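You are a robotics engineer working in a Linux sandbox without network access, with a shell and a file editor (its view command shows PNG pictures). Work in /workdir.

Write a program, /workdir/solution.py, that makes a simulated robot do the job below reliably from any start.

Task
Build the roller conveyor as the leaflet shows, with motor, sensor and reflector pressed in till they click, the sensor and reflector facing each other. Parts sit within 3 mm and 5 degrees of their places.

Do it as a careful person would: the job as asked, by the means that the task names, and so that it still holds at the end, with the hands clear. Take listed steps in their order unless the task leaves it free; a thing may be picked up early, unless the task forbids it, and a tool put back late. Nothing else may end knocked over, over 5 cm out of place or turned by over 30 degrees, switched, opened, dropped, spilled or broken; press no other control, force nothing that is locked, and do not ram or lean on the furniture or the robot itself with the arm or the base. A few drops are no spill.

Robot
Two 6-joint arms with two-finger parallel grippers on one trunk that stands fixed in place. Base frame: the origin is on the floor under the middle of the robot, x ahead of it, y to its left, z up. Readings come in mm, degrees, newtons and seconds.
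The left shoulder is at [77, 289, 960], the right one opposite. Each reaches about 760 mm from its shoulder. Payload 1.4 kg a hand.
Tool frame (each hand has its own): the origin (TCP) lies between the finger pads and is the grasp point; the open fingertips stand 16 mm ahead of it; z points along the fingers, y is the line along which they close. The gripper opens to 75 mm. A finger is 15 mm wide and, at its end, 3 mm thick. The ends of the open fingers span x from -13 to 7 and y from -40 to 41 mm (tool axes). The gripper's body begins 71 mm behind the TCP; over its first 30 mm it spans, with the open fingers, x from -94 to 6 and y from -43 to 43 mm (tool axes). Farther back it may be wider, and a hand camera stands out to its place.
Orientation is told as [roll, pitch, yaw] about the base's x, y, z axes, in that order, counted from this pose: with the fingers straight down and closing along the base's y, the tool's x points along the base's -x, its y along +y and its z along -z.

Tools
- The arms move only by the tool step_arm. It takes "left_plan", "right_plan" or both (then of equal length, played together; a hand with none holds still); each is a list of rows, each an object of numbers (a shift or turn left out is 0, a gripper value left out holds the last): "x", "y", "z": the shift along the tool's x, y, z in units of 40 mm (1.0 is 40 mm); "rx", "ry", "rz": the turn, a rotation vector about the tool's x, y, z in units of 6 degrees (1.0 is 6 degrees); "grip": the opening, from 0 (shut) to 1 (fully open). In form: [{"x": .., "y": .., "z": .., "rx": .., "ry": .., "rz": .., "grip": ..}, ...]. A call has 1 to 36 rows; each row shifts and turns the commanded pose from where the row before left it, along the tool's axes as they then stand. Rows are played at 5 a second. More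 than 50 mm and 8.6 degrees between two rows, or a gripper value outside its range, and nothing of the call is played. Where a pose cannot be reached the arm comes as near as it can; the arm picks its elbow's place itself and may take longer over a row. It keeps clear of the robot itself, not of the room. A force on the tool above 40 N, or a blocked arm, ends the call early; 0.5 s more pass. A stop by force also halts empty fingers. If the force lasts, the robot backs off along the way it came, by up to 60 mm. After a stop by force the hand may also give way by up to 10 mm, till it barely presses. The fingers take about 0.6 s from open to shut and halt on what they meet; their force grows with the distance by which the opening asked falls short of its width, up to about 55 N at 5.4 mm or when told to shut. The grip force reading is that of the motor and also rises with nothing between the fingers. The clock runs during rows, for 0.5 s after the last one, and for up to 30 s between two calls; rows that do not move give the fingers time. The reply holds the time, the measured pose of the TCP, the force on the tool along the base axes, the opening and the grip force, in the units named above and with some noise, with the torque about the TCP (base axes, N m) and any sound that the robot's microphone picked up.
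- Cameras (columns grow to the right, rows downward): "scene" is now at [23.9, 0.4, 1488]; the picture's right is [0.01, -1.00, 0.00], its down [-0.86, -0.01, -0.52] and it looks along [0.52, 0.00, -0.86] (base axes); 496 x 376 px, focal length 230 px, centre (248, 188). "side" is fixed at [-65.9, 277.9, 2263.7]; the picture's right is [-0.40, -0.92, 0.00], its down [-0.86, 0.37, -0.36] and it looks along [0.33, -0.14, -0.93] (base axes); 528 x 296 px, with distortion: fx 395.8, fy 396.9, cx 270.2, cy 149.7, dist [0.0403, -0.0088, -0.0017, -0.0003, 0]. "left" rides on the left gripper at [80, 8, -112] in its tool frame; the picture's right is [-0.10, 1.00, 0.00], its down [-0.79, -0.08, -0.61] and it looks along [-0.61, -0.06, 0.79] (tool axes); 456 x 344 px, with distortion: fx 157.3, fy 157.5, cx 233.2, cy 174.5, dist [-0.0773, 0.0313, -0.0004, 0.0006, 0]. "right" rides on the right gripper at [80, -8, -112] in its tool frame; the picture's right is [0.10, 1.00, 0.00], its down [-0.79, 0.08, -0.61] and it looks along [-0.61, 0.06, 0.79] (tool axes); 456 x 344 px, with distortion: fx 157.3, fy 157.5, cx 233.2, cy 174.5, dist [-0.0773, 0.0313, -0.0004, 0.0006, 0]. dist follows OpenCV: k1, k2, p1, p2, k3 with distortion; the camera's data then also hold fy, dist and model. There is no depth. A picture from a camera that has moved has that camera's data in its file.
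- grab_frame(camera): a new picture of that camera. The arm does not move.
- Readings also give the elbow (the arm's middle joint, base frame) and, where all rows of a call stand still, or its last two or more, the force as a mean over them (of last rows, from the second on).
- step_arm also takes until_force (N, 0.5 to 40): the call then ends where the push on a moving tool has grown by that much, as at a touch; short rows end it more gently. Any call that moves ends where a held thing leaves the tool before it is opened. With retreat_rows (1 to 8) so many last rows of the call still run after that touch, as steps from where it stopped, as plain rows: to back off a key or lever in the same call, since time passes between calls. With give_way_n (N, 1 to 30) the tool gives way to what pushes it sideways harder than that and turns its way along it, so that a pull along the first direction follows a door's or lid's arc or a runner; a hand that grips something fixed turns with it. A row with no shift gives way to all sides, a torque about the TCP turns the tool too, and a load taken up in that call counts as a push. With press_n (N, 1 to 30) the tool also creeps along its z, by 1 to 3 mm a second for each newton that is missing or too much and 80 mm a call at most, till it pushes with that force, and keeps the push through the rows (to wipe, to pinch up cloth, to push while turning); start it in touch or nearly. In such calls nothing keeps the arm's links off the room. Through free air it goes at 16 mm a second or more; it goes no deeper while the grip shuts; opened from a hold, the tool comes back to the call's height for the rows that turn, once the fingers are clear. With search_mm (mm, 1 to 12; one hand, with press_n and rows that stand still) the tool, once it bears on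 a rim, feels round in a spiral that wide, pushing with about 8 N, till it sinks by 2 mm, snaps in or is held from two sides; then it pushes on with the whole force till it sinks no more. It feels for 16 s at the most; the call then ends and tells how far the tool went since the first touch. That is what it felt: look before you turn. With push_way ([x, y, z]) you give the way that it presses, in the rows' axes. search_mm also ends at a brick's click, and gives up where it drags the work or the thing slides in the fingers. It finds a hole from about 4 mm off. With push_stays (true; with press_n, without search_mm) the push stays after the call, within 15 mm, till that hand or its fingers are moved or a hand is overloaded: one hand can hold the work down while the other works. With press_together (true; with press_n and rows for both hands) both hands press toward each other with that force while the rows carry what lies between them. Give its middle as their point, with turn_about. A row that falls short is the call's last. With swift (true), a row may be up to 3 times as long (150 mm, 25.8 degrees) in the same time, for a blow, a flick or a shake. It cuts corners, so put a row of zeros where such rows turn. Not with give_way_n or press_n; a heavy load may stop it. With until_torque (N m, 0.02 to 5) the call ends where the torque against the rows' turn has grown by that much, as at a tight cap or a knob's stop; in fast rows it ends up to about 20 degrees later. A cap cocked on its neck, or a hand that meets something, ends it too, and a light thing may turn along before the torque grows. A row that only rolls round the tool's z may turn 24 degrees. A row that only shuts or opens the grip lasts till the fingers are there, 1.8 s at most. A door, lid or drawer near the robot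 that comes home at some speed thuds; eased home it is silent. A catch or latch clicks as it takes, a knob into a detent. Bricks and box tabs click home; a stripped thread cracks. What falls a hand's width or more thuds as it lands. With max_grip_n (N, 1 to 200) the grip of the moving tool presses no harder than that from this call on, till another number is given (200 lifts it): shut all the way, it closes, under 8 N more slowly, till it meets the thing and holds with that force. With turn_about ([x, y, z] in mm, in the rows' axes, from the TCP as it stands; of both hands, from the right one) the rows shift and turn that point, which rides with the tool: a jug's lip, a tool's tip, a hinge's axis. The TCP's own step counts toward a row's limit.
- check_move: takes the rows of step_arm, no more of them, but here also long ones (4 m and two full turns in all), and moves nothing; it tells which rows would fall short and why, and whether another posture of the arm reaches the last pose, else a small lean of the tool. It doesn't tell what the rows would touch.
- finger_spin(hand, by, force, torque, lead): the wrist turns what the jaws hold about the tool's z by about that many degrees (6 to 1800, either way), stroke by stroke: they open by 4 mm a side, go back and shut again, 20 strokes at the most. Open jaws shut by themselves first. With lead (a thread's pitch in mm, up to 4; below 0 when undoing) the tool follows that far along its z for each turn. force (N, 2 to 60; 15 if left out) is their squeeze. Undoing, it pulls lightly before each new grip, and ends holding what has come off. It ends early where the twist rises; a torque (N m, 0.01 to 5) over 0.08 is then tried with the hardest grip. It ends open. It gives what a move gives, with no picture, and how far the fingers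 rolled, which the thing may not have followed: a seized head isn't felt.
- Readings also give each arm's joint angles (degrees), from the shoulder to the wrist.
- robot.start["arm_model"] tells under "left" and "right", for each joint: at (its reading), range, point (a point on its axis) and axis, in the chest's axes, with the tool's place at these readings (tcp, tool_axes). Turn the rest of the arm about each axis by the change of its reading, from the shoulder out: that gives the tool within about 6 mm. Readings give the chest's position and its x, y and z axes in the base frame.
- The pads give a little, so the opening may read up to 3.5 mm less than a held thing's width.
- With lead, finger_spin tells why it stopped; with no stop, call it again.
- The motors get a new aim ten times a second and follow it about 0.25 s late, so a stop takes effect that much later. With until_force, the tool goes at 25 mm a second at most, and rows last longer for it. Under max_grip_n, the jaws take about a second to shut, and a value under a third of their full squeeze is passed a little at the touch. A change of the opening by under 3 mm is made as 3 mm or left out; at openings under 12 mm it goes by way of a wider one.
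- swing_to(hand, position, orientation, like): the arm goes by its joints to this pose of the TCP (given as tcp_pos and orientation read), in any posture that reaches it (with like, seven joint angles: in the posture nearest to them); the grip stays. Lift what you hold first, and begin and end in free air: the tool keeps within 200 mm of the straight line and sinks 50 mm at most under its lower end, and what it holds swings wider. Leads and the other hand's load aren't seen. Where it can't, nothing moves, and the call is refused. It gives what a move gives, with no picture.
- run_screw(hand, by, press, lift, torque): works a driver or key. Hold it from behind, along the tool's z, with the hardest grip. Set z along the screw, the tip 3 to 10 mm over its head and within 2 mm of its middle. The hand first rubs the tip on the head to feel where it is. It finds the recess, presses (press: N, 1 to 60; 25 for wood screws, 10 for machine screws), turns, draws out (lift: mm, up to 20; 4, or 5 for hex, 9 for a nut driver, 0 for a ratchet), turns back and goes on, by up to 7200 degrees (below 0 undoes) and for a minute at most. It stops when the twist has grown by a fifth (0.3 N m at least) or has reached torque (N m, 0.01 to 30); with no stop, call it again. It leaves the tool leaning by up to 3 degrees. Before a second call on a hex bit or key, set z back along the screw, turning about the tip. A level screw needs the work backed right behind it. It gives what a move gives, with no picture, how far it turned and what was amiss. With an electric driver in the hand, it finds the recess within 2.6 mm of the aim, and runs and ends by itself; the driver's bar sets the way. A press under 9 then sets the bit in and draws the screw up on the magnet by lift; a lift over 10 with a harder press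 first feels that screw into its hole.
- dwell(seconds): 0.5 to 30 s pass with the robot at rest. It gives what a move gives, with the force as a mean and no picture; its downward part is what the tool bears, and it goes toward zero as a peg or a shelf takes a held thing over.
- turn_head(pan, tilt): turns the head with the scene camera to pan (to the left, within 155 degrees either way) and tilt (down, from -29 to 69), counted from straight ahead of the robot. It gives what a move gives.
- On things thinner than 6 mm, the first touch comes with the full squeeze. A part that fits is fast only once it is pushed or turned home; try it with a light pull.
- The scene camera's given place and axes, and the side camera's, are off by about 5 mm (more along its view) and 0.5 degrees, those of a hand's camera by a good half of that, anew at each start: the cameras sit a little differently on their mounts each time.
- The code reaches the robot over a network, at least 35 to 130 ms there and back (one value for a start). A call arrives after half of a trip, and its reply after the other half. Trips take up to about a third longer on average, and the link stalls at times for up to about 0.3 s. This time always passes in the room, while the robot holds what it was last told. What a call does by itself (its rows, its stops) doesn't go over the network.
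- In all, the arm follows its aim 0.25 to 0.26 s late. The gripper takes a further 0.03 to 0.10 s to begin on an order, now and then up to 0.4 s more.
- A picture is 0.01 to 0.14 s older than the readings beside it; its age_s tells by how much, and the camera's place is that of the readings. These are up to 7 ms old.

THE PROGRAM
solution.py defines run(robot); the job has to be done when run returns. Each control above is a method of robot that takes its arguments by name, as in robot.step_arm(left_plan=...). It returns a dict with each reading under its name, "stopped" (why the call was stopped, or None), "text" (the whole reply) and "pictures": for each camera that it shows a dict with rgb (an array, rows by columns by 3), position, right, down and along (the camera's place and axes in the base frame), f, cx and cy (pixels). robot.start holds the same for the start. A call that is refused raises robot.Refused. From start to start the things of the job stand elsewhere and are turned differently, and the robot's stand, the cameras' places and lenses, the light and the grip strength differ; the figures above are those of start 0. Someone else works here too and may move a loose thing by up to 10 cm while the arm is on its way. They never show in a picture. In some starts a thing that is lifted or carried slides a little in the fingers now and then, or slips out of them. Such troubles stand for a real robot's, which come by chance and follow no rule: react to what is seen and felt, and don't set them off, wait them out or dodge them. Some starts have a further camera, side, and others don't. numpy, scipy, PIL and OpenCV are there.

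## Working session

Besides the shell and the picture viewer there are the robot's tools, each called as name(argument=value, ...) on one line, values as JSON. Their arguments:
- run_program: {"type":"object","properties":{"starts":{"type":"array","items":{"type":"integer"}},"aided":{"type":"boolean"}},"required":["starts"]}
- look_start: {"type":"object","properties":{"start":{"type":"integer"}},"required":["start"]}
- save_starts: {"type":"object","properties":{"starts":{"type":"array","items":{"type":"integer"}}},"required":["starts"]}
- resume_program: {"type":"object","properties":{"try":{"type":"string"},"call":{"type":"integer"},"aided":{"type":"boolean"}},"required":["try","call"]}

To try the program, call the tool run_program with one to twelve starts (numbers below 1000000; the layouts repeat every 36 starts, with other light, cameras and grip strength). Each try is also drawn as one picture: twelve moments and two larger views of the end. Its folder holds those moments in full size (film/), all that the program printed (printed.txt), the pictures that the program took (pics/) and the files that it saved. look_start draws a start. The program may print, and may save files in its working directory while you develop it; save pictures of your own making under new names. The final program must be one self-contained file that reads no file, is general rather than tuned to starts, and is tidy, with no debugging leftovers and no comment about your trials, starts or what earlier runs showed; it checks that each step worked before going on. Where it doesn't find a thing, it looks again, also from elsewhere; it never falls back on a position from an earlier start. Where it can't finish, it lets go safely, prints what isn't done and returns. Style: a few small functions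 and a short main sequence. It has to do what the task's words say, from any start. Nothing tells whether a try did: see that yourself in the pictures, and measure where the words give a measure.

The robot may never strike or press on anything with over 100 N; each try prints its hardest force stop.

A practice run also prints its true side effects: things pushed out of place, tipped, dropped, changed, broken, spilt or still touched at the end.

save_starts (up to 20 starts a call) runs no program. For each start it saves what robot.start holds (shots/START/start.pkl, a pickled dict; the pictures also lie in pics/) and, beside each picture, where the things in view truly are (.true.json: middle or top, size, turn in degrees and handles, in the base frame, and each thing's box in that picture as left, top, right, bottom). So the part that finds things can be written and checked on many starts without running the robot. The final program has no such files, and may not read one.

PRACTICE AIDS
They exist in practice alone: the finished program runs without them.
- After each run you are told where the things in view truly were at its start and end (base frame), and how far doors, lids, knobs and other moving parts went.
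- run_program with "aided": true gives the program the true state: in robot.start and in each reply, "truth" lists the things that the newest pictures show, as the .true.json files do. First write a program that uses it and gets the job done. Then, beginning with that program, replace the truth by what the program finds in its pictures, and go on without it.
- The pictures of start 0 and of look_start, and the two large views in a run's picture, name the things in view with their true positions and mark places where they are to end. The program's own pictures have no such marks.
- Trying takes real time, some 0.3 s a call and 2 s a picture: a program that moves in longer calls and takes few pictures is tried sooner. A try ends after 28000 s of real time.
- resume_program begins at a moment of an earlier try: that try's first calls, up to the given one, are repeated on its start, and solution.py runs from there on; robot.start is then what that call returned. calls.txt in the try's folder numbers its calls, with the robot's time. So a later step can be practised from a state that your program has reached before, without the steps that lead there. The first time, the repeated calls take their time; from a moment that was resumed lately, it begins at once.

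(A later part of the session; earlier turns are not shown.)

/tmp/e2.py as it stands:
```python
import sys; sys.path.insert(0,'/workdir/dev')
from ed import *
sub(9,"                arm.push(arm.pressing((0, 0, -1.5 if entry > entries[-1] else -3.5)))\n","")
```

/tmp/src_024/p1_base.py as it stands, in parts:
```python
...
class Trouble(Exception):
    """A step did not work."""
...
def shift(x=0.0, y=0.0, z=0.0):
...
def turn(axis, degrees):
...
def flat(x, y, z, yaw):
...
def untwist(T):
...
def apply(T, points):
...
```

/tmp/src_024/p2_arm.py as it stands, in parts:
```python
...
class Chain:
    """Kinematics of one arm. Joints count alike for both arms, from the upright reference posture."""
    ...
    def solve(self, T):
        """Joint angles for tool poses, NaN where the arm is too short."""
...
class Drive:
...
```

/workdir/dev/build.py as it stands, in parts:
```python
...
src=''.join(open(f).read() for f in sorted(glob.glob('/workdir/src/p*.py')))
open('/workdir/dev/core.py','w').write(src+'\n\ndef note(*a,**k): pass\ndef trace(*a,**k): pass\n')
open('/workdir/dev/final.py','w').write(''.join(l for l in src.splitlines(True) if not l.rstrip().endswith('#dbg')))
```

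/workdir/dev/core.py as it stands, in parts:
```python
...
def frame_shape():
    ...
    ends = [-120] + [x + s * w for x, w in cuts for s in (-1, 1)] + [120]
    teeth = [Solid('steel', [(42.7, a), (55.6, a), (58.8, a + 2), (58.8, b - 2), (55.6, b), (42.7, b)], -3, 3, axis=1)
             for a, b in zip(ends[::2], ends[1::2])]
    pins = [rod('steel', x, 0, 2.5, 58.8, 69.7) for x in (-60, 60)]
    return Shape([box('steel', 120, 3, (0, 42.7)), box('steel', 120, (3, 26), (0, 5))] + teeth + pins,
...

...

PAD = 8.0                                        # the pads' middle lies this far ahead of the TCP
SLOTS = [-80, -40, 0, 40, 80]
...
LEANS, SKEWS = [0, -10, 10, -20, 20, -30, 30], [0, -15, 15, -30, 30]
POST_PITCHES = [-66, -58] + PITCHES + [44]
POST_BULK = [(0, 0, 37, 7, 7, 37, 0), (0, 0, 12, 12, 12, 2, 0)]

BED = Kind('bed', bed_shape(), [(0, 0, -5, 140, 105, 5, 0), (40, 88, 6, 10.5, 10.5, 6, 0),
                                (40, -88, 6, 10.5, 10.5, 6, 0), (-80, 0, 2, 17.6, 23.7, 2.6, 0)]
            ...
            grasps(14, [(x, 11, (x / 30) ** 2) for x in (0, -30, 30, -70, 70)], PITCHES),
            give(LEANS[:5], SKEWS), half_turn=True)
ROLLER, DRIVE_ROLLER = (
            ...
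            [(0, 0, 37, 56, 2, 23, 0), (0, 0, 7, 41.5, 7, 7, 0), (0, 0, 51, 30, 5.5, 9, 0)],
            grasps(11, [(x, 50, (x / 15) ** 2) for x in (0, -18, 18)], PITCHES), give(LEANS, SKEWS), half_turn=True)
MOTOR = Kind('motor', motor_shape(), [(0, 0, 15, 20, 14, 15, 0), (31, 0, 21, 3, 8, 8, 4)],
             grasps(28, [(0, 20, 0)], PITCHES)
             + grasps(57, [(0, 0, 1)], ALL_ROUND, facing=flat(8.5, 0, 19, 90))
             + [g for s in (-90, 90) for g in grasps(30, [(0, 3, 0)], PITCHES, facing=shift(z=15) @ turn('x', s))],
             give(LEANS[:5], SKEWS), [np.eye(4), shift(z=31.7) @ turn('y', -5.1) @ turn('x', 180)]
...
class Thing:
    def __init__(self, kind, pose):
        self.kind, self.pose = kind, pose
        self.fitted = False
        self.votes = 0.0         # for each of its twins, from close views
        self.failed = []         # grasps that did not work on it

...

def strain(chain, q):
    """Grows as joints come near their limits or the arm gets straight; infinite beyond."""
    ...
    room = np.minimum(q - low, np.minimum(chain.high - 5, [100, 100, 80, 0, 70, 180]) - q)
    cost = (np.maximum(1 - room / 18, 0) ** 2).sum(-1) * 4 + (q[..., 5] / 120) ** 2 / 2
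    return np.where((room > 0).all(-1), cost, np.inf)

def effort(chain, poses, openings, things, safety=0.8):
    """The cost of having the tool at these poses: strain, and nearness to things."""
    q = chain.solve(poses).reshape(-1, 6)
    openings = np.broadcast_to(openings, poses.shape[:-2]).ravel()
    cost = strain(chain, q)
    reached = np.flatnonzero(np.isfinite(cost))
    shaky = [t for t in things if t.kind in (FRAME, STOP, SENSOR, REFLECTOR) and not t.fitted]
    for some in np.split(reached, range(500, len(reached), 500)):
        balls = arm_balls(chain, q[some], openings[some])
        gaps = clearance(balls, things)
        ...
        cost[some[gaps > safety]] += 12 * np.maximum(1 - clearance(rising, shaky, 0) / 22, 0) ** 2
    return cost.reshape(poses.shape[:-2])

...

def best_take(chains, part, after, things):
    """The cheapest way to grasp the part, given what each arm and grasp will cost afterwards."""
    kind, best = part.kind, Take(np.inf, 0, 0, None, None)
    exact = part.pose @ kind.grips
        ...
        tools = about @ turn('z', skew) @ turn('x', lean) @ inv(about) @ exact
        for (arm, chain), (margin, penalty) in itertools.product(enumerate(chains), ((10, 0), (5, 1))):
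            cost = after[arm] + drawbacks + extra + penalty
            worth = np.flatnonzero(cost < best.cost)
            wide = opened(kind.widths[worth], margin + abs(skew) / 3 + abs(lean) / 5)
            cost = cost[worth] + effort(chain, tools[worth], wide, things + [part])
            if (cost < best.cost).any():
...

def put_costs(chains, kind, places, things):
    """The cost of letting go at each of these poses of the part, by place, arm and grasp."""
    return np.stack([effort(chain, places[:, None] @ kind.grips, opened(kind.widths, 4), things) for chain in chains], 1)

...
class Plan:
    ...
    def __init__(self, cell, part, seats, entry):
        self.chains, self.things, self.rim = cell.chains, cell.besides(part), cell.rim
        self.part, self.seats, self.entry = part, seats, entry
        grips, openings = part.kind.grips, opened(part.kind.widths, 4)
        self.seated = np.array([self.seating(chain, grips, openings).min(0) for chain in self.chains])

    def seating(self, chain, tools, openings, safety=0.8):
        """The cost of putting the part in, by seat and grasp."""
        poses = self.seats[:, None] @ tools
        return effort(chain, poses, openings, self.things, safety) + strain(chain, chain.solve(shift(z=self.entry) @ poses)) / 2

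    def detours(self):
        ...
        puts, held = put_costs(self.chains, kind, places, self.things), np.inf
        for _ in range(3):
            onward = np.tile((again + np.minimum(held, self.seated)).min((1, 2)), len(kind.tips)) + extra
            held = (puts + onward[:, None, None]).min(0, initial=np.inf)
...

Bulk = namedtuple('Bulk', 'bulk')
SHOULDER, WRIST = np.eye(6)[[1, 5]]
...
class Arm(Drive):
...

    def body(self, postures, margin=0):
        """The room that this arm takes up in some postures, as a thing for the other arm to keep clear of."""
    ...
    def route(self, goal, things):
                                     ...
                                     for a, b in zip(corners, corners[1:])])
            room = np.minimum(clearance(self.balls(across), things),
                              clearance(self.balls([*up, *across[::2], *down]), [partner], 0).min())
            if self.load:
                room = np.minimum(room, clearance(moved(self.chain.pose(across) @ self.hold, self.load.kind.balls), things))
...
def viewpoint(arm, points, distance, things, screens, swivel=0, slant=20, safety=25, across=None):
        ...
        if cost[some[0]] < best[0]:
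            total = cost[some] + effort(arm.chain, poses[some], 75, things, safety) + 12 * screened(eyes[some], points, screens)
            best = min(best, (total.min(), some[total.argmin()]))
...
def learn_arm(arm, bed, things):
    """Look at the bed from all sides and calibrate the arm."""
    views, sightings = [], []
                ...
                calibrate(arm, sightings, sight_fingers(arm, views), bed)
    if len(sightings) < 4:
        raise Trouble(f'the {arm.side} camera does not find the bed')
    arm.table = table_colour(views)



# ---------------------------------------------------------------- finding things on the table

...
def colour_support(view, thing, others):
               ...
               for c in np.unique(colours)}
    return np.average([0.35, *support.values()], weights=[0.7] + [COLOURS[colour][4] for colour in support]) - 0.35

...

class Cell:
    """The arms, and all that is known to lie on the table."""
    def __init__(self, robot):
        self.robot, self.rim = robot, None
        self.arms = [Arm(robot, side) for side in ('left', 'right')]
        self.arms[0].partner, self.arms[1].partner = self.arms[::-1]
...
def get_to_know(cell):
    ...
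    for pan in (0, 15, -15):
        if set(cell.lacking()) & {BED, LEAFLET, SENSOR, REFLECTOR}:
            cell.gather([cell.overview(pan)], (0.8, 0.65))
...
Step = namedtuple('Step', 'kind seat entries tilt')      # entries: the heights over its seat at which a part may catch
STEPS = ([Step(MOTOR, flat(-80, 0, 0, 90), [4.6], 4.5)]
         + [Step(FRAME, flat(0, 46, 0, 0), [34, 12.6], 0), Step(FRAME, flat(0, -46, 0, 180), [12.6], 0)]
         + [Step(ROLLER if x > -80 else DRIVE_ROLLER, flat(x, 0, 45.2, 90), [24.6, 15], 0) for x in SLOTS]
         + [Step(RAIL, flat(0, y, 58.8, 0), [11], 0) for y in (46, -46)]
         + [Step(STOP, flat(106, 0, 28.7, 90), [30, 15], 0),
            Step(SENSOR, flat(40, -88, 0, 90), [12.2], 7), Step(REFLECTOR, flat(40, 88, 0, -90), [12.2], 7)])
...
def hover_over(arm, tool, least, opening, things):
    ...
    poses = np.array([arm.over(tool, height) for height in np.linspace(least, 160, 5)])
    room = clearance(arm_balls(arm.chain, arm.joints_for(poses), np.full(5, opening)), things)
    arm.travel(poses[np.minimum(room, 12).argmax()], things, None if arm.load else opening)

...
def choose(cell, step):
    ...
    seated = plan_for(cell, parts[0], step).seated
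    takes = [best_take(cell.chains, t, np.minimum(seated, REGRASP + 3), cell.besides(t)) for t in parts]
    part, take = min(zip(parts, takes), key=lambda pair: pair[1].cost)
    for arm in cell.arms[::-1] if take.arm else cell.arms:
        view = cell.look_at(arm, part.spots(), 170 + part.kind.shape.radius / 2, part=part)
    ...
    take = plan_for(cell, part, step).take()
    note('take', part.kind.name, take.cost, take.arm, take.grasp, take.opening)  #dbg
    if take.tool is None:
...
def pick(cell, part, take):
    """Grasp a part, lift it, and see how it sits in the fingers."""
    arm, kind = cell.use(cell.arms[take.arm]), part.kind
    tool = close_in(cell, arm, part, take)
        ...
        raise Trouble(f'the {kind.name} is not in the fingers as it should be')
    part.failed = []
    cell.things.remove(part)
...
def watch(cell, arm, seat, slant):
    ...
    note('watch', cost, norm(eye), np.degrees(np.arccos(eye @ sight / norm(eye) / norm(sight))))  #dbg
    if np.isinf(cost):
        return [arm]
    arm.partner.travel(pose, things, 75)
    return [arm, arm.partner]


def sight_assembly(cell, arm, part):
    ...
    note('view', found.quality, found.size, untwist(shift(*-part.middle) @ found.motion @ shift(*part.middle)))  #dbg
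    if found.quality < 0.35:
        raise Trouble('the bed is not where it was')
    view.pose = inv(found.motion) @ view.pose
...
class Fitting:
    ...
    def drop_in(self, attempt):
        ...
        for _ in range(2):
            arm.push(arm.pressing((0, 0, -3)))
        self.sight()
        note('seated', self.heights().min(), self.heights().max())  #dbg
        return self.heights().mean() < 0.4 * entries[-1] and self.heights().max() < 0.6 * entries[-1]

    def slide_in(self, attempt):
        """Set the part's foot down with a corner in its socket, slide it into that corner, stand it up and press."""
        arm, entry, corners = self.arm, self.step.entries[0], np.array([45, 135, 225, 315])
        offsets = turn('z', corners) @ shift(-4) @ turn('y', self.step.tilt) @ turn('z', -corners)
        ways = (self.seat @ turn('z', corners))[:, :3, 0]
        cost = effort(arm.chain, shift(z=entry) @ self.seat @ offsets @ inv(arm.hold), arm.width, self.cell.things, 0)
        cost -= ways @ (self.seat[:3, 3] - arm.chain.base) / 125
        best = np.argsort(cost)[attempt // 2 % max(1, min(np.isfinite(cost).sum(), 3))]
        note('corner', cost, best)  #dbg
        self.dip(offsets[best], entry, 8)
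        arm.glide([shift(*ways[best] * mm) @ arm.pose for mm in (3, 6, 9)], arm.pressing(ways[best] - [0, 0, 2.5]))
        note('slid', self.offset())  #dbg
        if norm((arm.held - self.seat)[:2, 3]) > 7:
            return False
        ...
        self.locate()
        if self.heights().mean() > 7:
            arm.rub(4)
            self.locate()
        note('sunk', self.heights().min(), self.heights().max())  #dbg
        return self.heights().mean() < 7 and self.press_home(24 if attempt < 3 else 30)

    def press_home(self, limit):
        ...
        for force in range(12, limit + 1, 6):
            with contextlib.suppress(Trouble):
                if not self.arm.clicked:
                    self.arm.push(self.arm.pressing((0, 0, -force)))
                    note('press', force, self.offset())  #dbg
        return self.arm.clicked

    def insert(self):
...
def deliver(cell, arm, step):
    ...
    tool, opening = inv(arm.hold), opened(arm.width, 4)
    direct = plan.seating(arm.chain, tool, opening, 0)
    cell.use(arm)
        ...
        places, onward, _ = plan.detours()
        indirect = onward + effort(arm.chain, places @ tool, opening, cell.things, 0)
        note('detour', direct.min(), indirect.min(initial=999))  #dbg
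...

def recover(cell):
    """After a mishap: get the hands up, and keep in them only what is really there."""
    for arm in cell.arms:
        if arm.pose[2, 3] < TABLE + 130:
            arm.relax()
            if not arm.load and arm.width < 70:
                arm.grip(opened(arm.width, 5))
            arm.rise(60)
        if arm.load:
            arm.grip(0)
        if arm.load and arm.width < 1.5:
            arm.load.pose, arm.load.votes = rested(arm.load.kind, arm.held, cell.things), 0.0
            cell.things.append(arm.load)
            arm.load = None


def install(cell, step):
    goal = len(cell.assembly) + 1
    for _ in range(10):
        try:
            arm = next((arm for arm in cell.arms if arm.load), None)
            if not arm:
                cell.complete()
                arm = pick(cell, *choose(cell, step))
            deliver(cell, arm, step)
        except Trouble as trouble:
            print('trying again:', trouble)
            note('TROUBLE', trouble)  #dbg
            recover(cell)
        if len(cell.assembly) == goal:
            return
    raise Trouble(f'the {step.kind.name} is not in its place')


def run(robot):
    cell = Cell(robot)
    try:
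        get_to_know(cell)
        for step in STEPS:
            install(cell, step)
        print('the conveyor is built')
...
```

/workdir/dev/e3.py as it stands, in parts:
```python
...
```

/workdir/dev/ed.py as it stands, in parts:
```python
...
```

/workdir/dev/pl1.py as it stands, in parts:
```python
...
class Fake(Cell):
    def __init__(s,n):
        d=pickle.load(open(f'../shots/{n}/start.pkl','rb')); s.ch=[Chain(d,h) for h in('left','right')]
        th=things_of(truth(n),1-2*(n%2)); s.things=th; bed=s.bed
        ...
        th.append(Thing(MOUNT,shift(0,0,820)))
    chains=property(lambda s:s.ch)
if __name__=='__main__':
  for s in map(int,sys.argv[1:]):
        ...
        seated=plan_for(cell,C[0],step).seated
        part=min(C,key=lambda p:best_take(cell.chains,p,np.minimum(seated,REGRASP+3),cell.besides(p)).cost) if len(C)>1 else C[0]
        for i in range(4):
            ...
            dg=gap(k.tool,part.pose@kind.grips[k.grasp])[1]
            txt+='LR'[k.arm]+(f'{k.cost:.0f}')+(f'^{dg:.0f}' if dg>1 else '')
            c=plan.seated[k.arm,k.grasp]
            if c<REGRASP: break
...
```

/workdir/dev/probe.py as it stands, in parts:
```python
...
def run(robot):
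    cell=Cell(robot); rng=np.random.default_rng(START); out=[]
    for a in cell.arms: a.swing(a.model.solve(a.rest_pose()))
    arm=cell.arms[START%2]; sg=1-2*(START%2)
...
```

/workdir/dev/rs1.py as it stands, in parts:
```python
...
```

View /workdir/view/a.png

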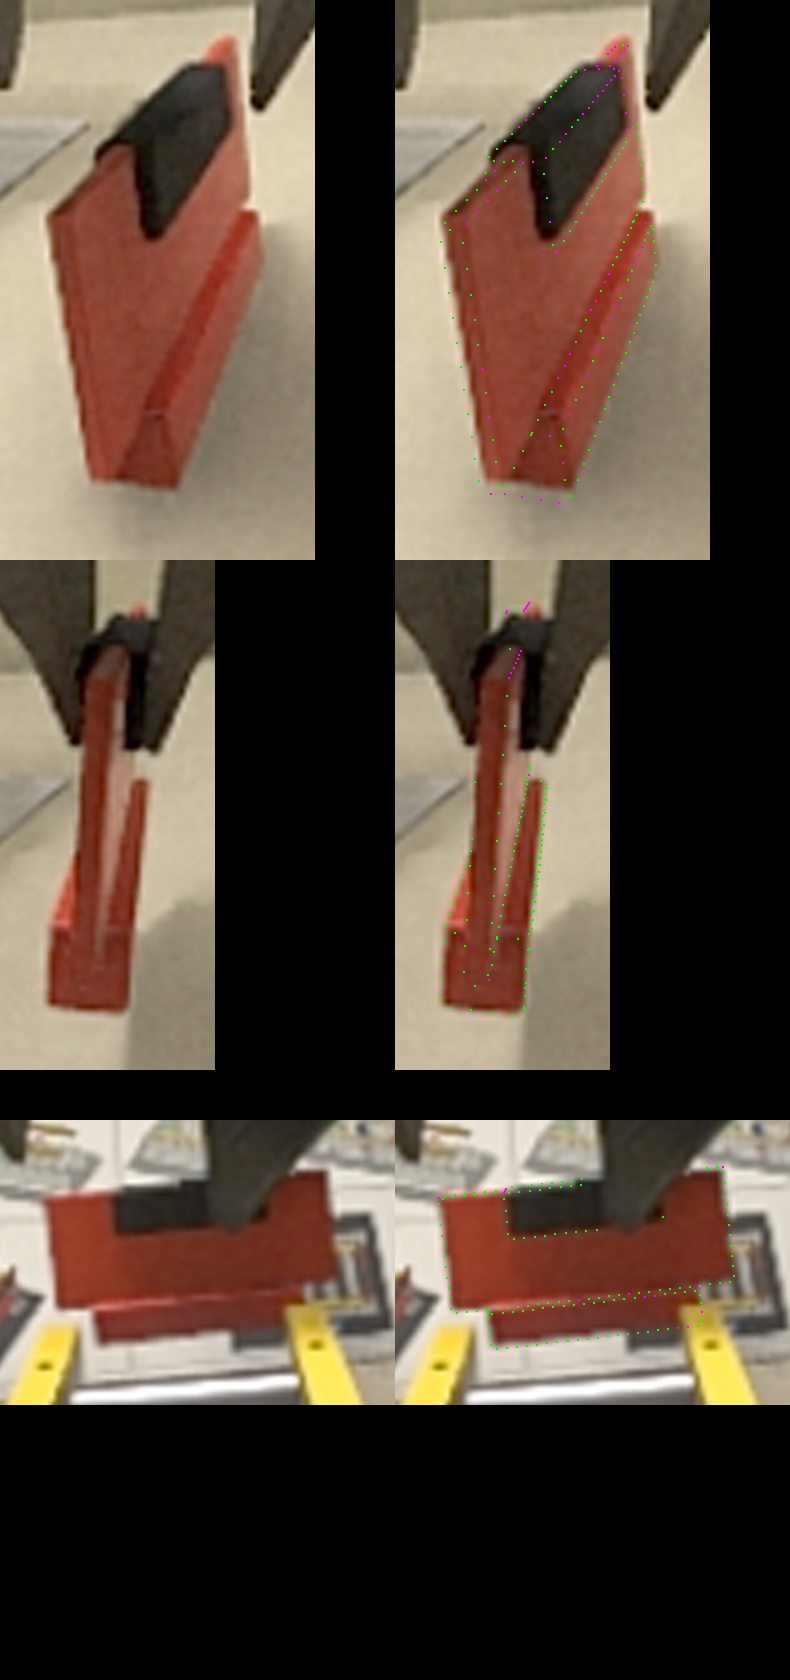

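```bash
cd /workdir/dev
cat > /tmp/e.py <<'E'
import sys; sys.path.insert(0,'/workdir/dev')
from ed import *
# ---- shapes
sub(3,"(55.6, a), (58.8, a + 2), (58.8, b - 2), (55.6, b)","(55.1, a), (58.3, a + 2), (58.3, b - 2), (55.1, b)")
sub(3,"2.5, 58.8, 69.7)","2.5, 58.3, 69.7)")
sub(3,"[(0, 0, -5, 140, 105, 5, 0), (40","[(0, 0, -15, 140, 105, 15, 0), (40")
sub(3,"give(LEANS[:5], SKEWS), half_turn=True)","give(LEANS, SKEWS), half_turn=True)")
sub(3,"""             grasps(28, [(0, 20, 0)], PITCHES)
""","""             grasps(28, [(0, 20, 0)], STEEP_PITCHES)
""")
sub(3,"grasps(30, [(0, 3, 0)], PITCHES, facing","grasps(30, [(0, 3, 0)], STEEP_PITCHES, facing")
sub(3,"POST_PITCHES","STEEP_PITCHES",all=True)
sub(3,"""        self.fitted = False
""","""        self.fitted = False
        self.sure = kind in (BED, LEAFLET, MOUNT)      # others have to be seen from near by first
""")
# ---- planner
sub(4,'''def strain(chain, q):''','''def off_mount(arm, q, openings):
    """The gap to the robot's mount by the robot's own reckoning. It refuses moves within about 10 mm."""
    return clearance(arm_balls(arm.model, arm.as_read(q), openings)[:, :BULKY], [Thing(MOUNT, MOUNT_POSE)], 0)


def strain(chain, q):''')
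sub(4,"cost = (np.maximum(1 - room / 18, 0) ** 2).sum(-1) * 4 + (q[..., 5] / 120) ** 2 / 2","cost = np.maximum(1 - room / 18, 0) ** 2 @ [4, 4, 10, 4, 4, 4] + (q[..., 5] / 120) ** 2 / 2")
sub(4,"def effort(chain, poses","def effort(arm, poses")
sub(4,"    q = chain.solve(poses).reshape(-1, 6)","    q = arm.chain.solve(poses).reshape(-1, 6)")
sub(4,"    cost = strain(chain, q)\n","    cost = strain(arm.chain, q)\n")
between(4,"        balls = arm_balls(chain, q[some], openings[some])","    return cost.reshape",'''        balls = arm_balls(arm.chain, q[some], openings[some])
        gaps = clearance(balls, things)
        cost[some] += np.where(gaps > safety, 3 * np.maximum(1 - (gaps - safety) / 4.2, 0) ** 2, np.inf)
        some, bulky = some[gaps > safety], balls[gaps > safety, :BULKY]
        cost[some] += 12 * np.maximum(1 - clearance(np.hstack([bulky, bulky + [0, 0, 25, 0]]), shaky, 0) / 22, 0) ** 2
        some = some[(bulky[..., 0] - bulky[..., 3]).min(1) < 220]
        cost[some] += 14 * np.maximum(1 - off_mount(arm, q[some], openings[some]) / 22, 0) ** 2
''')
sub(4,"def best_take(chains, part","def best_take(arms, part")
sub(4,"Take(np.inf, 0, 0, None, None)","Take(np.inf, arms[0], 0, None, None)")
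sub(4,"for (arm, chain), (margin, penalty) in itertools.product(enumerate(chains), ((10, 0), (5, 1))):\n            cost = after[arm] + drawbacks","for (arm, later), (margin, penalty) in itertools.product(zip(arms, after), ((10, 0), (5, 1))):\n            cost = later + drawbacks")
sub(4,"effort(chain, tools[worth]","effort(arm, tools[worth]")
sub(4,"def put_costs(chains, kind","def put_costs(arms, kind")
sub(4,"effort(chain, places[:, None] @ kind.grips, opened(kind.widths, 4), things) for chain in chains]","effort(arm, places[:, None] @ kind.grips, opened(kind.widths, 4), things) for arm in arms]")
sub(4,"self.chains, self.things, self.rim = cell.chains,","self.arms, self.things, self.rim = cell.arms,")
sub(4,"self.seating(chain, grips, openings).min(0) for chain in self.chains]","self.seating(arm, grips, openings).min(0) for arm in self.arms]")
sub(4,"def seating(self, chain,","def seating(self, arm,")
sub(4,"        return effort(chain, poses, openings, self.things, safety) + strain(chain, chain.solve(shift(z=self.entry) @ poses)) / 2",
"        above = arm.chain.solve(shift(z=self.entry) @ poses)\n        return effort(arm, poses, openings, self.things, safety) + strain(arm.chain, above) / 2")
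sub(4,"self.chains","self.arms",all=True)
sub(3,"PAD = 8.0 ","MOUNT_POSE = shift(z=820)\nPAD = 8.0 ")
# ---- hand
sub(6,"effort(arm.chain, poses[some]","effort(arm, poses[some]")
sub(6,"        for _ in range(3):\n            self.nudge(goal, goal[:3, 3], within, arms)","        for round_ in range(5):\n            self.nudge(goal, goal[:3, 3], within * max(1, round_ - 1), arms)")
sub(6,"""            room = np.minimum(clearance(self.balls(across), things),
                              clearance(self.balls([*up, *across[::2], *down]), [partner], 0).min())
""","""            room = np.minimum(self.room(across, self.width + 2, things),
                              clearance(self.balls([*up, *across[::2], *down]), [partner], 0).min())
""")
sub(6,"    def body(self, postures",'''    def room(self, postures, opening, things):
        """The least gap to the things in each posture."""
        openings = np.full(len(postures), opening)
        return np.minimum(clearance(arm_balls(self.chain, postures, openings), things),
                          np.maximum(off_mount(self, postures, openings) - 10, 0.5))

    def body(self, postures''')
sub(6,"Bulk = namedtuple('Bulk', 'bulk')","Bulk = namedtuple('Bulk', 'bulk')")
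# ---- find
sub(7,"    return np.average([0.35, *support.values()], weights=[0.7] + [COLOURS[colour][4] for colour in support]) - 0.35",
"""    mean = np.average([0.35, *support.values()], weights=[0.7] + [COLOURS[colour][4] for colour in support]) - 0.35
    return max(mean, -0.15) if thing.kind is FRAME else mean      # a frame may mirror the table""")
# ---- cell
between(8,"class Cell:",None,'''AROUND = np.array([[-130], [130]])       # how far from its old place a thing is looked for first


class Cell:
    """The arms, and all that is known to lie on the table."""

    def __init__(self, robot):
        self.robot, self.rim, self.mishaps = robot, None, 0
        self.arms = [Arm(robot, side) for side in ('left', 'right')]
        self.arms[0].partner, self.arms[1].partner = self.arms[::-1]
        self.things = [Thing(MOUNT, MOUNT_POSE)]

    @property
    def bed(self):
        return next(t for t in self.things if t.kind is BED)

    @property
    def assembly(self):
        return [t for t in self.things if t.kind is BED or t.fitted]

    def besides(self, *things):
        return [t for t in self.things if t not in things]

    def lacking(self):
        return [kind for kind, count in STOCK.items() if sum(t.kind is kind for t in self.things) < count]

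    def use(self, arm=None):
        """Park every arm but this one."""
        for other in self.arms:
            if other is not arm and gap(other.pose, other.rest_pose())[0] > 40:
                other.travel(other.rest_pose(), self.things)
        return arm

    def look(self, arm):
        view = arm.look()
        balance(view, arm.table)
        return view

    def look_at(self, arm, points, distance, swivel=0, part=None):
        """A view of some points from this arm or else the other, or None if neither has a way to get one."""
        for arm in arm, arm.partner:
            pose, cost = viewpoint(arm, points, distance, self.things, self.besides(part), swivel)
            if np.isfinite(cost):
                self.use(arm).travel(pose, self.things, 75)
                return self.look(arm)

    def overview(self, pan=0):
        self.use()
        self.robot.turn_head(pan=pan, tilt=60)
        view = View(self.robot.grab_frame(camera='scene')['pictures']['scene'])
        balance(view, table_colour([view]))
        self.rim = table_rim(view) if self.rim is None else self.rim
        return view

    def gather(self, views, demands, kinds=STOCK):
        """Add the lacking things that the views show, the clearest first. Return where others might lie."""
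        hunches = {}
        for demand, kind in itertools.product(demands, kinds):
            while kind in self.lacking():
                thing, score = hunches[kind] = find(views, kind, WORK_AREA, self.rim, self.things)
                note('find', kind.name, demand, score, thing.middle, truth=thing)  #dbg
                if score < demand:
                    break
                self.things.append(thing)
        return [thing.middle for thing, score in hunches.values() if 0.35 < score < demands[-1]]

    def blind_spots(self, views):
        """Points over the free table, the one that the views have shown least first."""
        points = grid(WORK_AREA + [(40, 80), (-60, -80)], 15, TABLE + 15).reshape(-1, 3)
        points = points[clearance(np.c_[points, np.zeros(len(points))][:, None], rivals(ROLLER, self.things), 0) > 10]
        seen = sum(unhidden(v, points, self.things) * (v.f[0] / norm(points - v.pose[:3, 3], axis=1)) ** 2 for v in views)
        near = np.exp(-(norm(points[:, None, :2] - points[None, :, :2], axis=2) / 30) ** 2)
        return points[np.argsort(-near @ (1 / (seen + 0.03)))]

    def complete(self):
        """Search the table, from ever new viewpoints, till every thing has been found and seen from near by."""
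        views, tried, hunches = [], [], []
        while len(tried) < 20 and (self.lacking() or not all(t.sure for t in self.things)):
            if self.lacking() and not views:
                views = [self.overview()]
                hunches = self.gather(views, (0.8, 0.65))
            unsure = sorted((t for t in self.things if not t.sure), key=lambda t: -t.pose[1, 3])
            if unsure:
                part, points = unsure[0], unsure[0].spots()
                part.sure = True
            else:
                spot = next(p for p in [*hunches, *self.blind_spots(views)] if all(norm(p - other) > 70 for other in tried))
                part, points = None, spot + np.c_[circle(0, 0, 25, 8), np.zeros(8)]
            tried.append(points.mean(0))
            view = self.look_at(self.arms[int(tried[-1][1] < 0)], points, 270, (0, 40, -40)[len(tried) % 3 * (not part)], part)
            note('spot', tried[-1], part and part.kind.name, view is not None)  #dbg
            if view:
                self.refresh(view, part)
                if views:
                    views.append(view)
                    hunches = self.gather([views[0], view], (0.7, 0.55))
        if set(self.lacking()) - set(HOLDERS):
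            raise Trouble('not found: ' + ', '.join(kind.name for kind in self.lacking()))

    def refresh(self, view, part):
        """Measure a part, and the things that a view shows well. Those that have gone are looked for nearby."""
        for thing in sorted(self.besides(*self.assembly), key=lambda t: t is not part):
            kind, others = thing.kind, self.besides(thing)
            shown = unhidden(view, apply(thing.pose, kind.shape.points[::4]), others).mean()
            far = norm(thing.middle - view.pose[:3, 3]) > 300 + kind.shape.radius
            if thing is not part and (kind in (MOUNT, LEAFLET) or far or shown < 0.7):
                continue
            found, score = examine(view, kind, thing.pose, others)
            if score < 0.6:
                nearby = find([view], kind, thing.middle[:2] + AROUND, self.rim, others)
                found, score = nearby if nearby[1] > score + 0.05 else (found, score)
            note('refresh', kind.name, shown, score, distance(kind, thing.pose, found.pose), truth=found)  #dbg
            if distance(kind, thing.pose, found.pose) > 20:
                thing.votes = 0.0
            thing.pose, thing.sure = found.pose, thing.sure or score > 0.6
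            if score < 0.4:
                self.things.remove(thing)
            elif thing is part:
                orient(view, part, others)

    def follow_bed(self):
        """If the bed has been moved, move all that is fitted along with it and return True."""
        view, assembly, before = self.overview(), self.assembly, self.bed.pose
        found, score = find([view], BED, before[:2, 3] + AROUND, self.rim, self.besides(*assembly))
        note('follow', score, distance(BED, before, found.pose), truth=found)  #dbg
        if score < 0.55 or distance(BED, before, found.pose) < 7:
            return False
        for thing in assembly:
            thing.pose = found.pose @ inv(before) @ thing.pose
        return True


def get_to_know(cell):
    """Find the things from above, calibrate both arms on the bed, and search for what is still lacking."""
    for arm in cell.arms:
        arm.swing(arm.model.solve(arm.rest_pose()))
    for pan in (0, 15, -15):
        if set(cell.lacking()) & {BED, LEAFLET, SENSOR, REFLECTOR}:
            view = cell.overview(pan)
            cell.gather([view], (0.5,), (BED, LEAFLET))
            cell.gather([view], (0.8, 0.65))
    if set(cell.lacking()) & {BED, LEAFLET}:
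        raise Trouble('the bed and the leaflet are not both in sight')
    for _ in range(3):
        learnt = [learn_arm(cell.use(arm), cell.bed, cell.things) for arm in cell.arms]
        if not cell.follow_bed() and all(learnt):
            return
    raise Trouble("the hands' cameras do not find the bed")


''')
between(6,"    if len(sightings) < 4:",None,'''    arm.table = table_colour(views)
    return len(sightings) > 3


''')
sub(6,'"""Look at the bed from all sides and calibrate the arm."""','"""Look at the bed from all sides and calibrate the arm. Return whether enough views have shown it."""')
# ---- work
sub(9,"[34, 12.6], 0)","[34, 12.6], 0)")
sub(9,"flat(x, 0, 45.2, 90), [24.6, 15]","flat(x, 0, 45, 90), [24.3, 15]")
sub(9,"flat(0, y, 58.8, 0), [11]","flat(0, y, 58.1, 0), [11.5]")
sub(9,"flat(106, 0, 28.7, 90), [30, 15]","flat(106, 0, 26.3, 90), [32, 17]")
sub(9,"[4.6], 4.5)","[4.6], 6.5)")
sub(9,"    room = clearance(arm_balls(arm.chain, arm.joints_for(poses), np.full(5, opening)), things)\n","    room = arm.room(arm.joints_for(poses), opening, things)\n")
sub(9,"best_take(cell.chains, t,","best_take(cell.arms, t,")
between(9,"    for arm in cell.arms[::-1] if take.arm else cell.arms:","    if set(cell.lacking())",'''    view = cell.look_at(take.arm, part.spots(), 170 + part.kind.shape.radius / 2, (0, 35, -35)[cell.mishaps % 3], part)
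    if view:
        cell.refresh(view, part)
''')
sub(9,"take.cost, take.arm, take.grasp","take.cost, take.arm.side, take.grasp")
between(9,"    arm, kind = cell.use(cell.arms[take.arm]), part.kind","    part.failed = []",'''    arm, kind = cell.use(take.arm), part.kind
    part.failed.append(take.grasp)
    tool = close_in(cell, arm, part, take)
    for attempt in range(3):
        slack = untwist(inv(arm.pose) @ tool) * [1, 0, 1, 0, 1, 0]
        arm.grip(0)
        note('gripped', arm.width, kind.widths[take.grasp], arm.miss(tool, tool[:3, 3]))  #dbg
        if -5 < arm.width - kind.widths[take.grasp] < 2:
            break
        arm.grip(take.opening)
        if attempt or norm(untwist(inv(tool) @ part.pose @ kind.grips[take.grasp])[3:]) < 0.1:
            arm.dip(-3, tool[:3, 3])
    else:
        raise Trouble(f'the {kind.name} is not in the fingers as it should be')
''')
sub(9,"""    if np.isinf(cost):
        return [arm]
    arm.partner.travel(pose, things, 75)
    return [arm, arm.partner]
""","""    with contextlib.suppress(Trouble):
        if np.isfinite(cost):
            arm.partner.travel(pose, things, 75)
            return [arm, arm.partner]
    return [arm]
""")
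sub(9,"    if found.quality < 0.35:\n        raise Trouble('the bed","    if found.quality < 0.4:\n        raise Trouble('the bed")
sub(9,"""            arm.push(arm.pressing((0, 0, -3)))
        self.sight()
""","""            arm.push(arm.pressing((0, 0, -3)))
        self.centre()
        self.sight()
""")
sub(9,"    def slide_in(self",'''    def centre(self):
        """Shift the seated part along its length to the middle of its play."""
        for _ in range(3):
            self.locate()
            along = (inv(self.seat) @ self.arm.held)[0, 3]
            if abs(along) < 1.1:
                return
            self.arm.relax()
            self.arm.nudge(shift(*-along * self.seat[:3, 0] + [0, 0, 0.5]) @ self.arm.pose, self.seat[:3, 3], 0, (30, 30, 30))

    def slide_in(self''')
sub(9,"shift(-4) @ turn('y', self.step.tilt)","shift(-5.5 if self.part.kind is MOTOR else -4) @ turn('y', self.step.tilt)")
sub(9,"cost = effort(arm.chain, shift(z=entry)","cost = effort(arm, shift(z=entry)")
sub(9,"best = np.argsort(cost)[attempt // 2 % max(1, min(np.isfinite(cost).sum(), 3))]","best = np.argsort(cost)[attempt % max(1, np.isfinite(cost).sum())]")
between(9,"        arm.glide([shift(*ways[best] * mm)","        if norm((arm.held - self.seat)[:2, 3]) > 7:",'''        for force in (1, 2, 3):
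            before = arm.held
            arm.glide([shift(*ways[best] * mm) @ arm.pose for mm in (2, 4, 6)], arm.pressing(force * ways[best] - [0, 0, 2.5]))
            note('slid', force, self.offset())  #dbg
            if (arm.held - self.seat)[:3, 3] @ ways[best] > -1.5 or force > 1 and gap(before, arm.held)[0] < 1:
                break
''')
sub(9,"        if self.heights().mean() > 7:\n","        if self.heights().mean() > 0.6 * entry:\n")
sub(9,"return self.heights().mean() < 7 and","return self.heights().mean() < 7 and")
sub(9,"plan.seating(arm.chain, tool","plan.seating(arm, tool")
sub(9,"effort(arm.chain, places @ tool","effort(arm, places @ tool")
between(9,"def recover(cell):",None,'''def recover(cell):
    """After a mishap: get the hands up, keep in them only what is really there, and see where the bed is."""
    for arm in cell.arms:
        if arm.pose[2, 3] < TABLE + 130:
            arm.relax()
            if not arm.load and arm.width < 70:
                arm.grip(opened(arm.width, 5))
            arm.rise(60)
        if arm.load:
            arm.grip(0)
        if arm.load and arm.width < 1.5:
            cell.things.append(Thing(arm.load.kind, rested(arm.load.kind, arm.held, cell.things)))
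            arm.load = None
    cell.follow_bed()


def install(cell, step):
    goal, shaken = len(cell.assembly) + 1, False
    for _ in range(12):
        try:
            if shaken:
                recover(cell)
            shaken, arm = False, next((arm for arm in cell.arms if arm.load), None)
            if not arm:
                cell.complete()
                arm = pick(cell, *choose(cell, step))
            deliver(cell, arm, step)
        except Trouble as trouble:
            print('trying again:', trouble)
            note('TROUBLE', trouble)  #dbg
            cell.mishaps, shaken = cell.mishaps + 1, True
        if len(cell.assembly) == goal:
            return
    raise Trouble(f'the {step.kind.name} is not in its place')


def put_away(cell):
    """Set down whatever is still in a hand, and park the arms."""
    for arm in [arm for arm in cell.arms if arm.load] * 3:
        with contextlib.suppress(Trouble):
            recover(cell)
            if arm.load:
                places = free_places(arm.load, cell.things, cell.rim)
                costs = effort(arm, places @ inv(arm.hold), opened(arm.width, 4), cell.things, 0)
                set_down(cell, arm, places[costs.argmin()])
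    for arm in cell.arms * 2:
        with contextlib.suppress(Trouble):
            cell.use(arm)


def run(robot):
    cell = Cell(robot)
    try:
        get_to_know(cell)
        for step in STEPS:
            install(cell, step)
        print('the conveyor is built')
    except Trouble as trouble:
        print('not finished:', trouble)
    put_away(cell)
''')
E
python /tmp/e.py && cd /workdir/dev && python build.py && python - <<'E'
import re
s=open('/workdir/dev/pl1.py').read()
s=s.replace("s.ch=[Chain(d,h) for h in('left','right')]","s.arms=[Arm(type('R',(),{'start':d})(),h) for h in('left','right')]")
s=s.replace("    chains=property(lambda s:s.ch)\n","").replace("cell.chains","cell.arms").replace("txt+='LR'[k.arm]","ai=cell.arms.index(k.arm); txt+='LR'[ai]").replace("plan.seated[k.arm,","plan.seated[ai,").replace("cell.arms[k.arm]","k.arm")
s=s.replace("(f'^{dg:.0f}' if dg>1 else '')","(f'^{dg:.0f}' if dg>1 else '')+(f'e{-k.arm.chain.solve(k.tool)[2]:.0f}' if k.arm.chain.solve(k.tool)[2]<-52 else '')")
open('/workdir/dev/pl1.py','w').write(s)
E
export OMP_NUM_THREADS=1; (python pl1.py $(seq 0 17) > /tmp/pa.txt 2>&1 &) ; timeout 570 python pl1.py $(seq 18 35) > /tmp/pb.txt 2>&1; cat /tmp/pa.txt /tmp/pb.txt
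```

```text
0 [445.  -1.] -85 208 R15^15L0 L1 L4^10 R2 R1 R1 R5 R5e57 L2 L1 R0 R1 R3 29s
1 [348.  99.] 172 202 R20L11L0 L0 L10R1 R4 R1 R1 R1 R20^18R1 L1 L2 R0 L4 R2 70s
2 [425.  52.] -99 202 R16L10L0 L0 L9R0 R4 L1 R1 R3 R4 L2 L1 R1 R1 R3 46s
3 [438.  58.] -89 202 L12L0 L0 L10^25 R5 L1 R1 R1 R1 L1 L1 R1 R1 R3 32s
4 [512. 184.] -95 262 L18L10L0 L2 L5^10 R8L1 L1 L4 R5 R5 L3 L2 R3 L3 R10L1 60s
5 [372.  32.] 168 202 R19^15R1 L0 L4^15 R1 R1 R1 R1 R4 L1 L1 R0 R4 R2 29s
6 [377. 101.] -92 196 R13^15L1 L0 L1 L1 R1 R3 R4 L12^10 L1 L3 R0 R1 R2 36s
7 [468. 194.] -2 256 L10L0 L0 L21R12R3 L1 L1 R2 R15^10e56L2 R30^45e61 L1 L1 R16L11 R2 R8L1 50s
8 [431. 117.] 92 190 R11^15 L1 L0 R4 R1 R1 R1 L5 L1 L1 R7L0 R7L0 R8L0 30s
9 [405. 108.] -82 196 R18R10L0 L0 L2^10 L7^10 L1 R1 R4 R4 L1 L24^30 R0 R0 R2 45s
10 [403. 130.] -9 190 R17R11L0 L3 L0 R4 R1 L1 R5 R8L1 L1 L1 R7^18 R1 L4 46s
11 [432. 131.] -175 208 R13L0 L1 L4 R6 R1 R1 R1 R1 L1 L1 R0 R8L1 R2 29s
12 [489.  67.] -85 244 R23L10L0 L1 L4^20 R5 L1 R1 R5 R5 L3 L1 R0 R1 R5 44s
18 [446.  79.] -89 202 R17^15L0 L0 L2 L2 R1 L2 R4 R9^18 L2 L1 R0 R1 R3 37s
19 [458. 191.] -95 202 R20^10e54L10L0 L1 L2 L5 L1 L1 R1 R4 L1 L1 R1 L1 L3 46s
20 [394.  43.] -96 190 R20L10L0 L0 L1 R12R1 R1 R2 R4 R4 L1 L2 R0 R1 R2 51s
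21 [459. 127.] -169 250 R22L0 L1 L5^20 R4 L1 R1 R4 R4^15 L1 L1 R1 L3 R2^6 27s
22 [424.  65.] -86 202 L14L0 L0 L0 R5 R1 R1 R5^10 R5 L1 L1 R0 R0 R2 32s
23 [512.  57.] -95 262 R32^32e55L10L0 L5 L9^30 R4 L1 R1 R5 R18^15 L5 L2 R2 R1 R5 52s
24 [517. 199.] -86 256 L7^10e55 L1 L1 L1 L1 L6^10 R6 R8 L2 L1 R2 R3 R9L1 15s
25 [457.  45.] -12 250 R19L12L0 L0 L2^10 R4 R1 R1 R2 R3 L1 L1 R2 R1 R5 37s
26 [341. 115.] 151 208 L12L0 L1 L4^15 R4 R1 L4 R4 R12R1 L1 L2 R2 R9R2 R2 53s
27 [520. 163.] -91 262 R33^32e56R10L0 L2 L2^10 L10^15 L1 L1 R1 R5 L3 L1 R1 R1 R8L2 50s
28 [490.  15.] 177 262 L21L15R5 L1 L2^10 R2 R1 R4 R5 R9^10 L3 L1 R1 R8L0 R9R0 40s
29 [418. 132.] -85 202 R12L0 L0 L2 R5 L1 L1 R1 R4 L1 L1 R0 R0 L2 20s
30 [369.  29.] -92 202 L18^18L6 L0 L0 R5^10 R1 R1 L12^10 R19^18R1 L1 L9 R0 R1 R2 59s
```

```bash
cd /workdir; cat > solution.py <<'E'
import sys; sys.path.insert(0,'/workdir/dev')
def run(robot):
    from harness import job
    job(robot,troubles=4)
E
python -m pyflakes dev/core.py 2>/dev/null | head; sleep 100; tail -n 5 /tmp/pa.txt /tmp/pb.txt; pkill -f pl1.py; cp -r src /tmp/src_026
```

```text
==> /tmp/pa.txt <==
10 [403. 130.] -9 190 R17R11L0 L3 L0 R4 R1 L1 R5 R8L1 L1 L1 R7^18 R1 L4 46s
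11 [432. 131.] -175 208 R13L0 L1 L4 R6 R1 R1 R1 R1 L1 L1 R0 R8L1 R2 29s
12 [489.  67.] -85 244 R23L10L0 L1 L4^20 R5 L1 R1 R5 R5 L3 L1 R0 R1 R5 44s
13 [274. 180.] -93 196 L17L10L0 L0 L10L3 L8^18 R5 R6^10 R9L1 R15e55R1 L1 L4 R0 R4 R1 79s
14 [515.  98.] -92 250 R21^30e54L0 L2 L4 L1 L1 L1 R1 R4 L4 L1 R1 R1 R10L2 28s

==> /tmp/pb.txt <==
26 [341. 115.] 151 208 L12L0 L1 L4^15 R4 R1 L4 R4 R12R1 L1 L2 R2 R9R2 R2 53s
27 [520. 163.] -91 262 R33^32e56R10L0 L2 L2^10 L10^15 L1 L1 R1 R5 L3 L1 R1 R1 R8L2 50s
28 [490.  15.] 177 262 L21L15R5 L1 L2^10 R2 R1 R4 R5 R9^10 L3 L1 R1 R8L0 R9R0 40s
29 [418. 132.] -85 202 R12L0 L0 L2 R5 L1 L1 R1 R4 L1 L1 R0 R0 L2 20s
30 [369.  29.] -92 202 L18^18L6 L0 L0 R5^10 R1 R1 L12^10 R19^18R1 L1 L9 R0 R1 R2 59s
```

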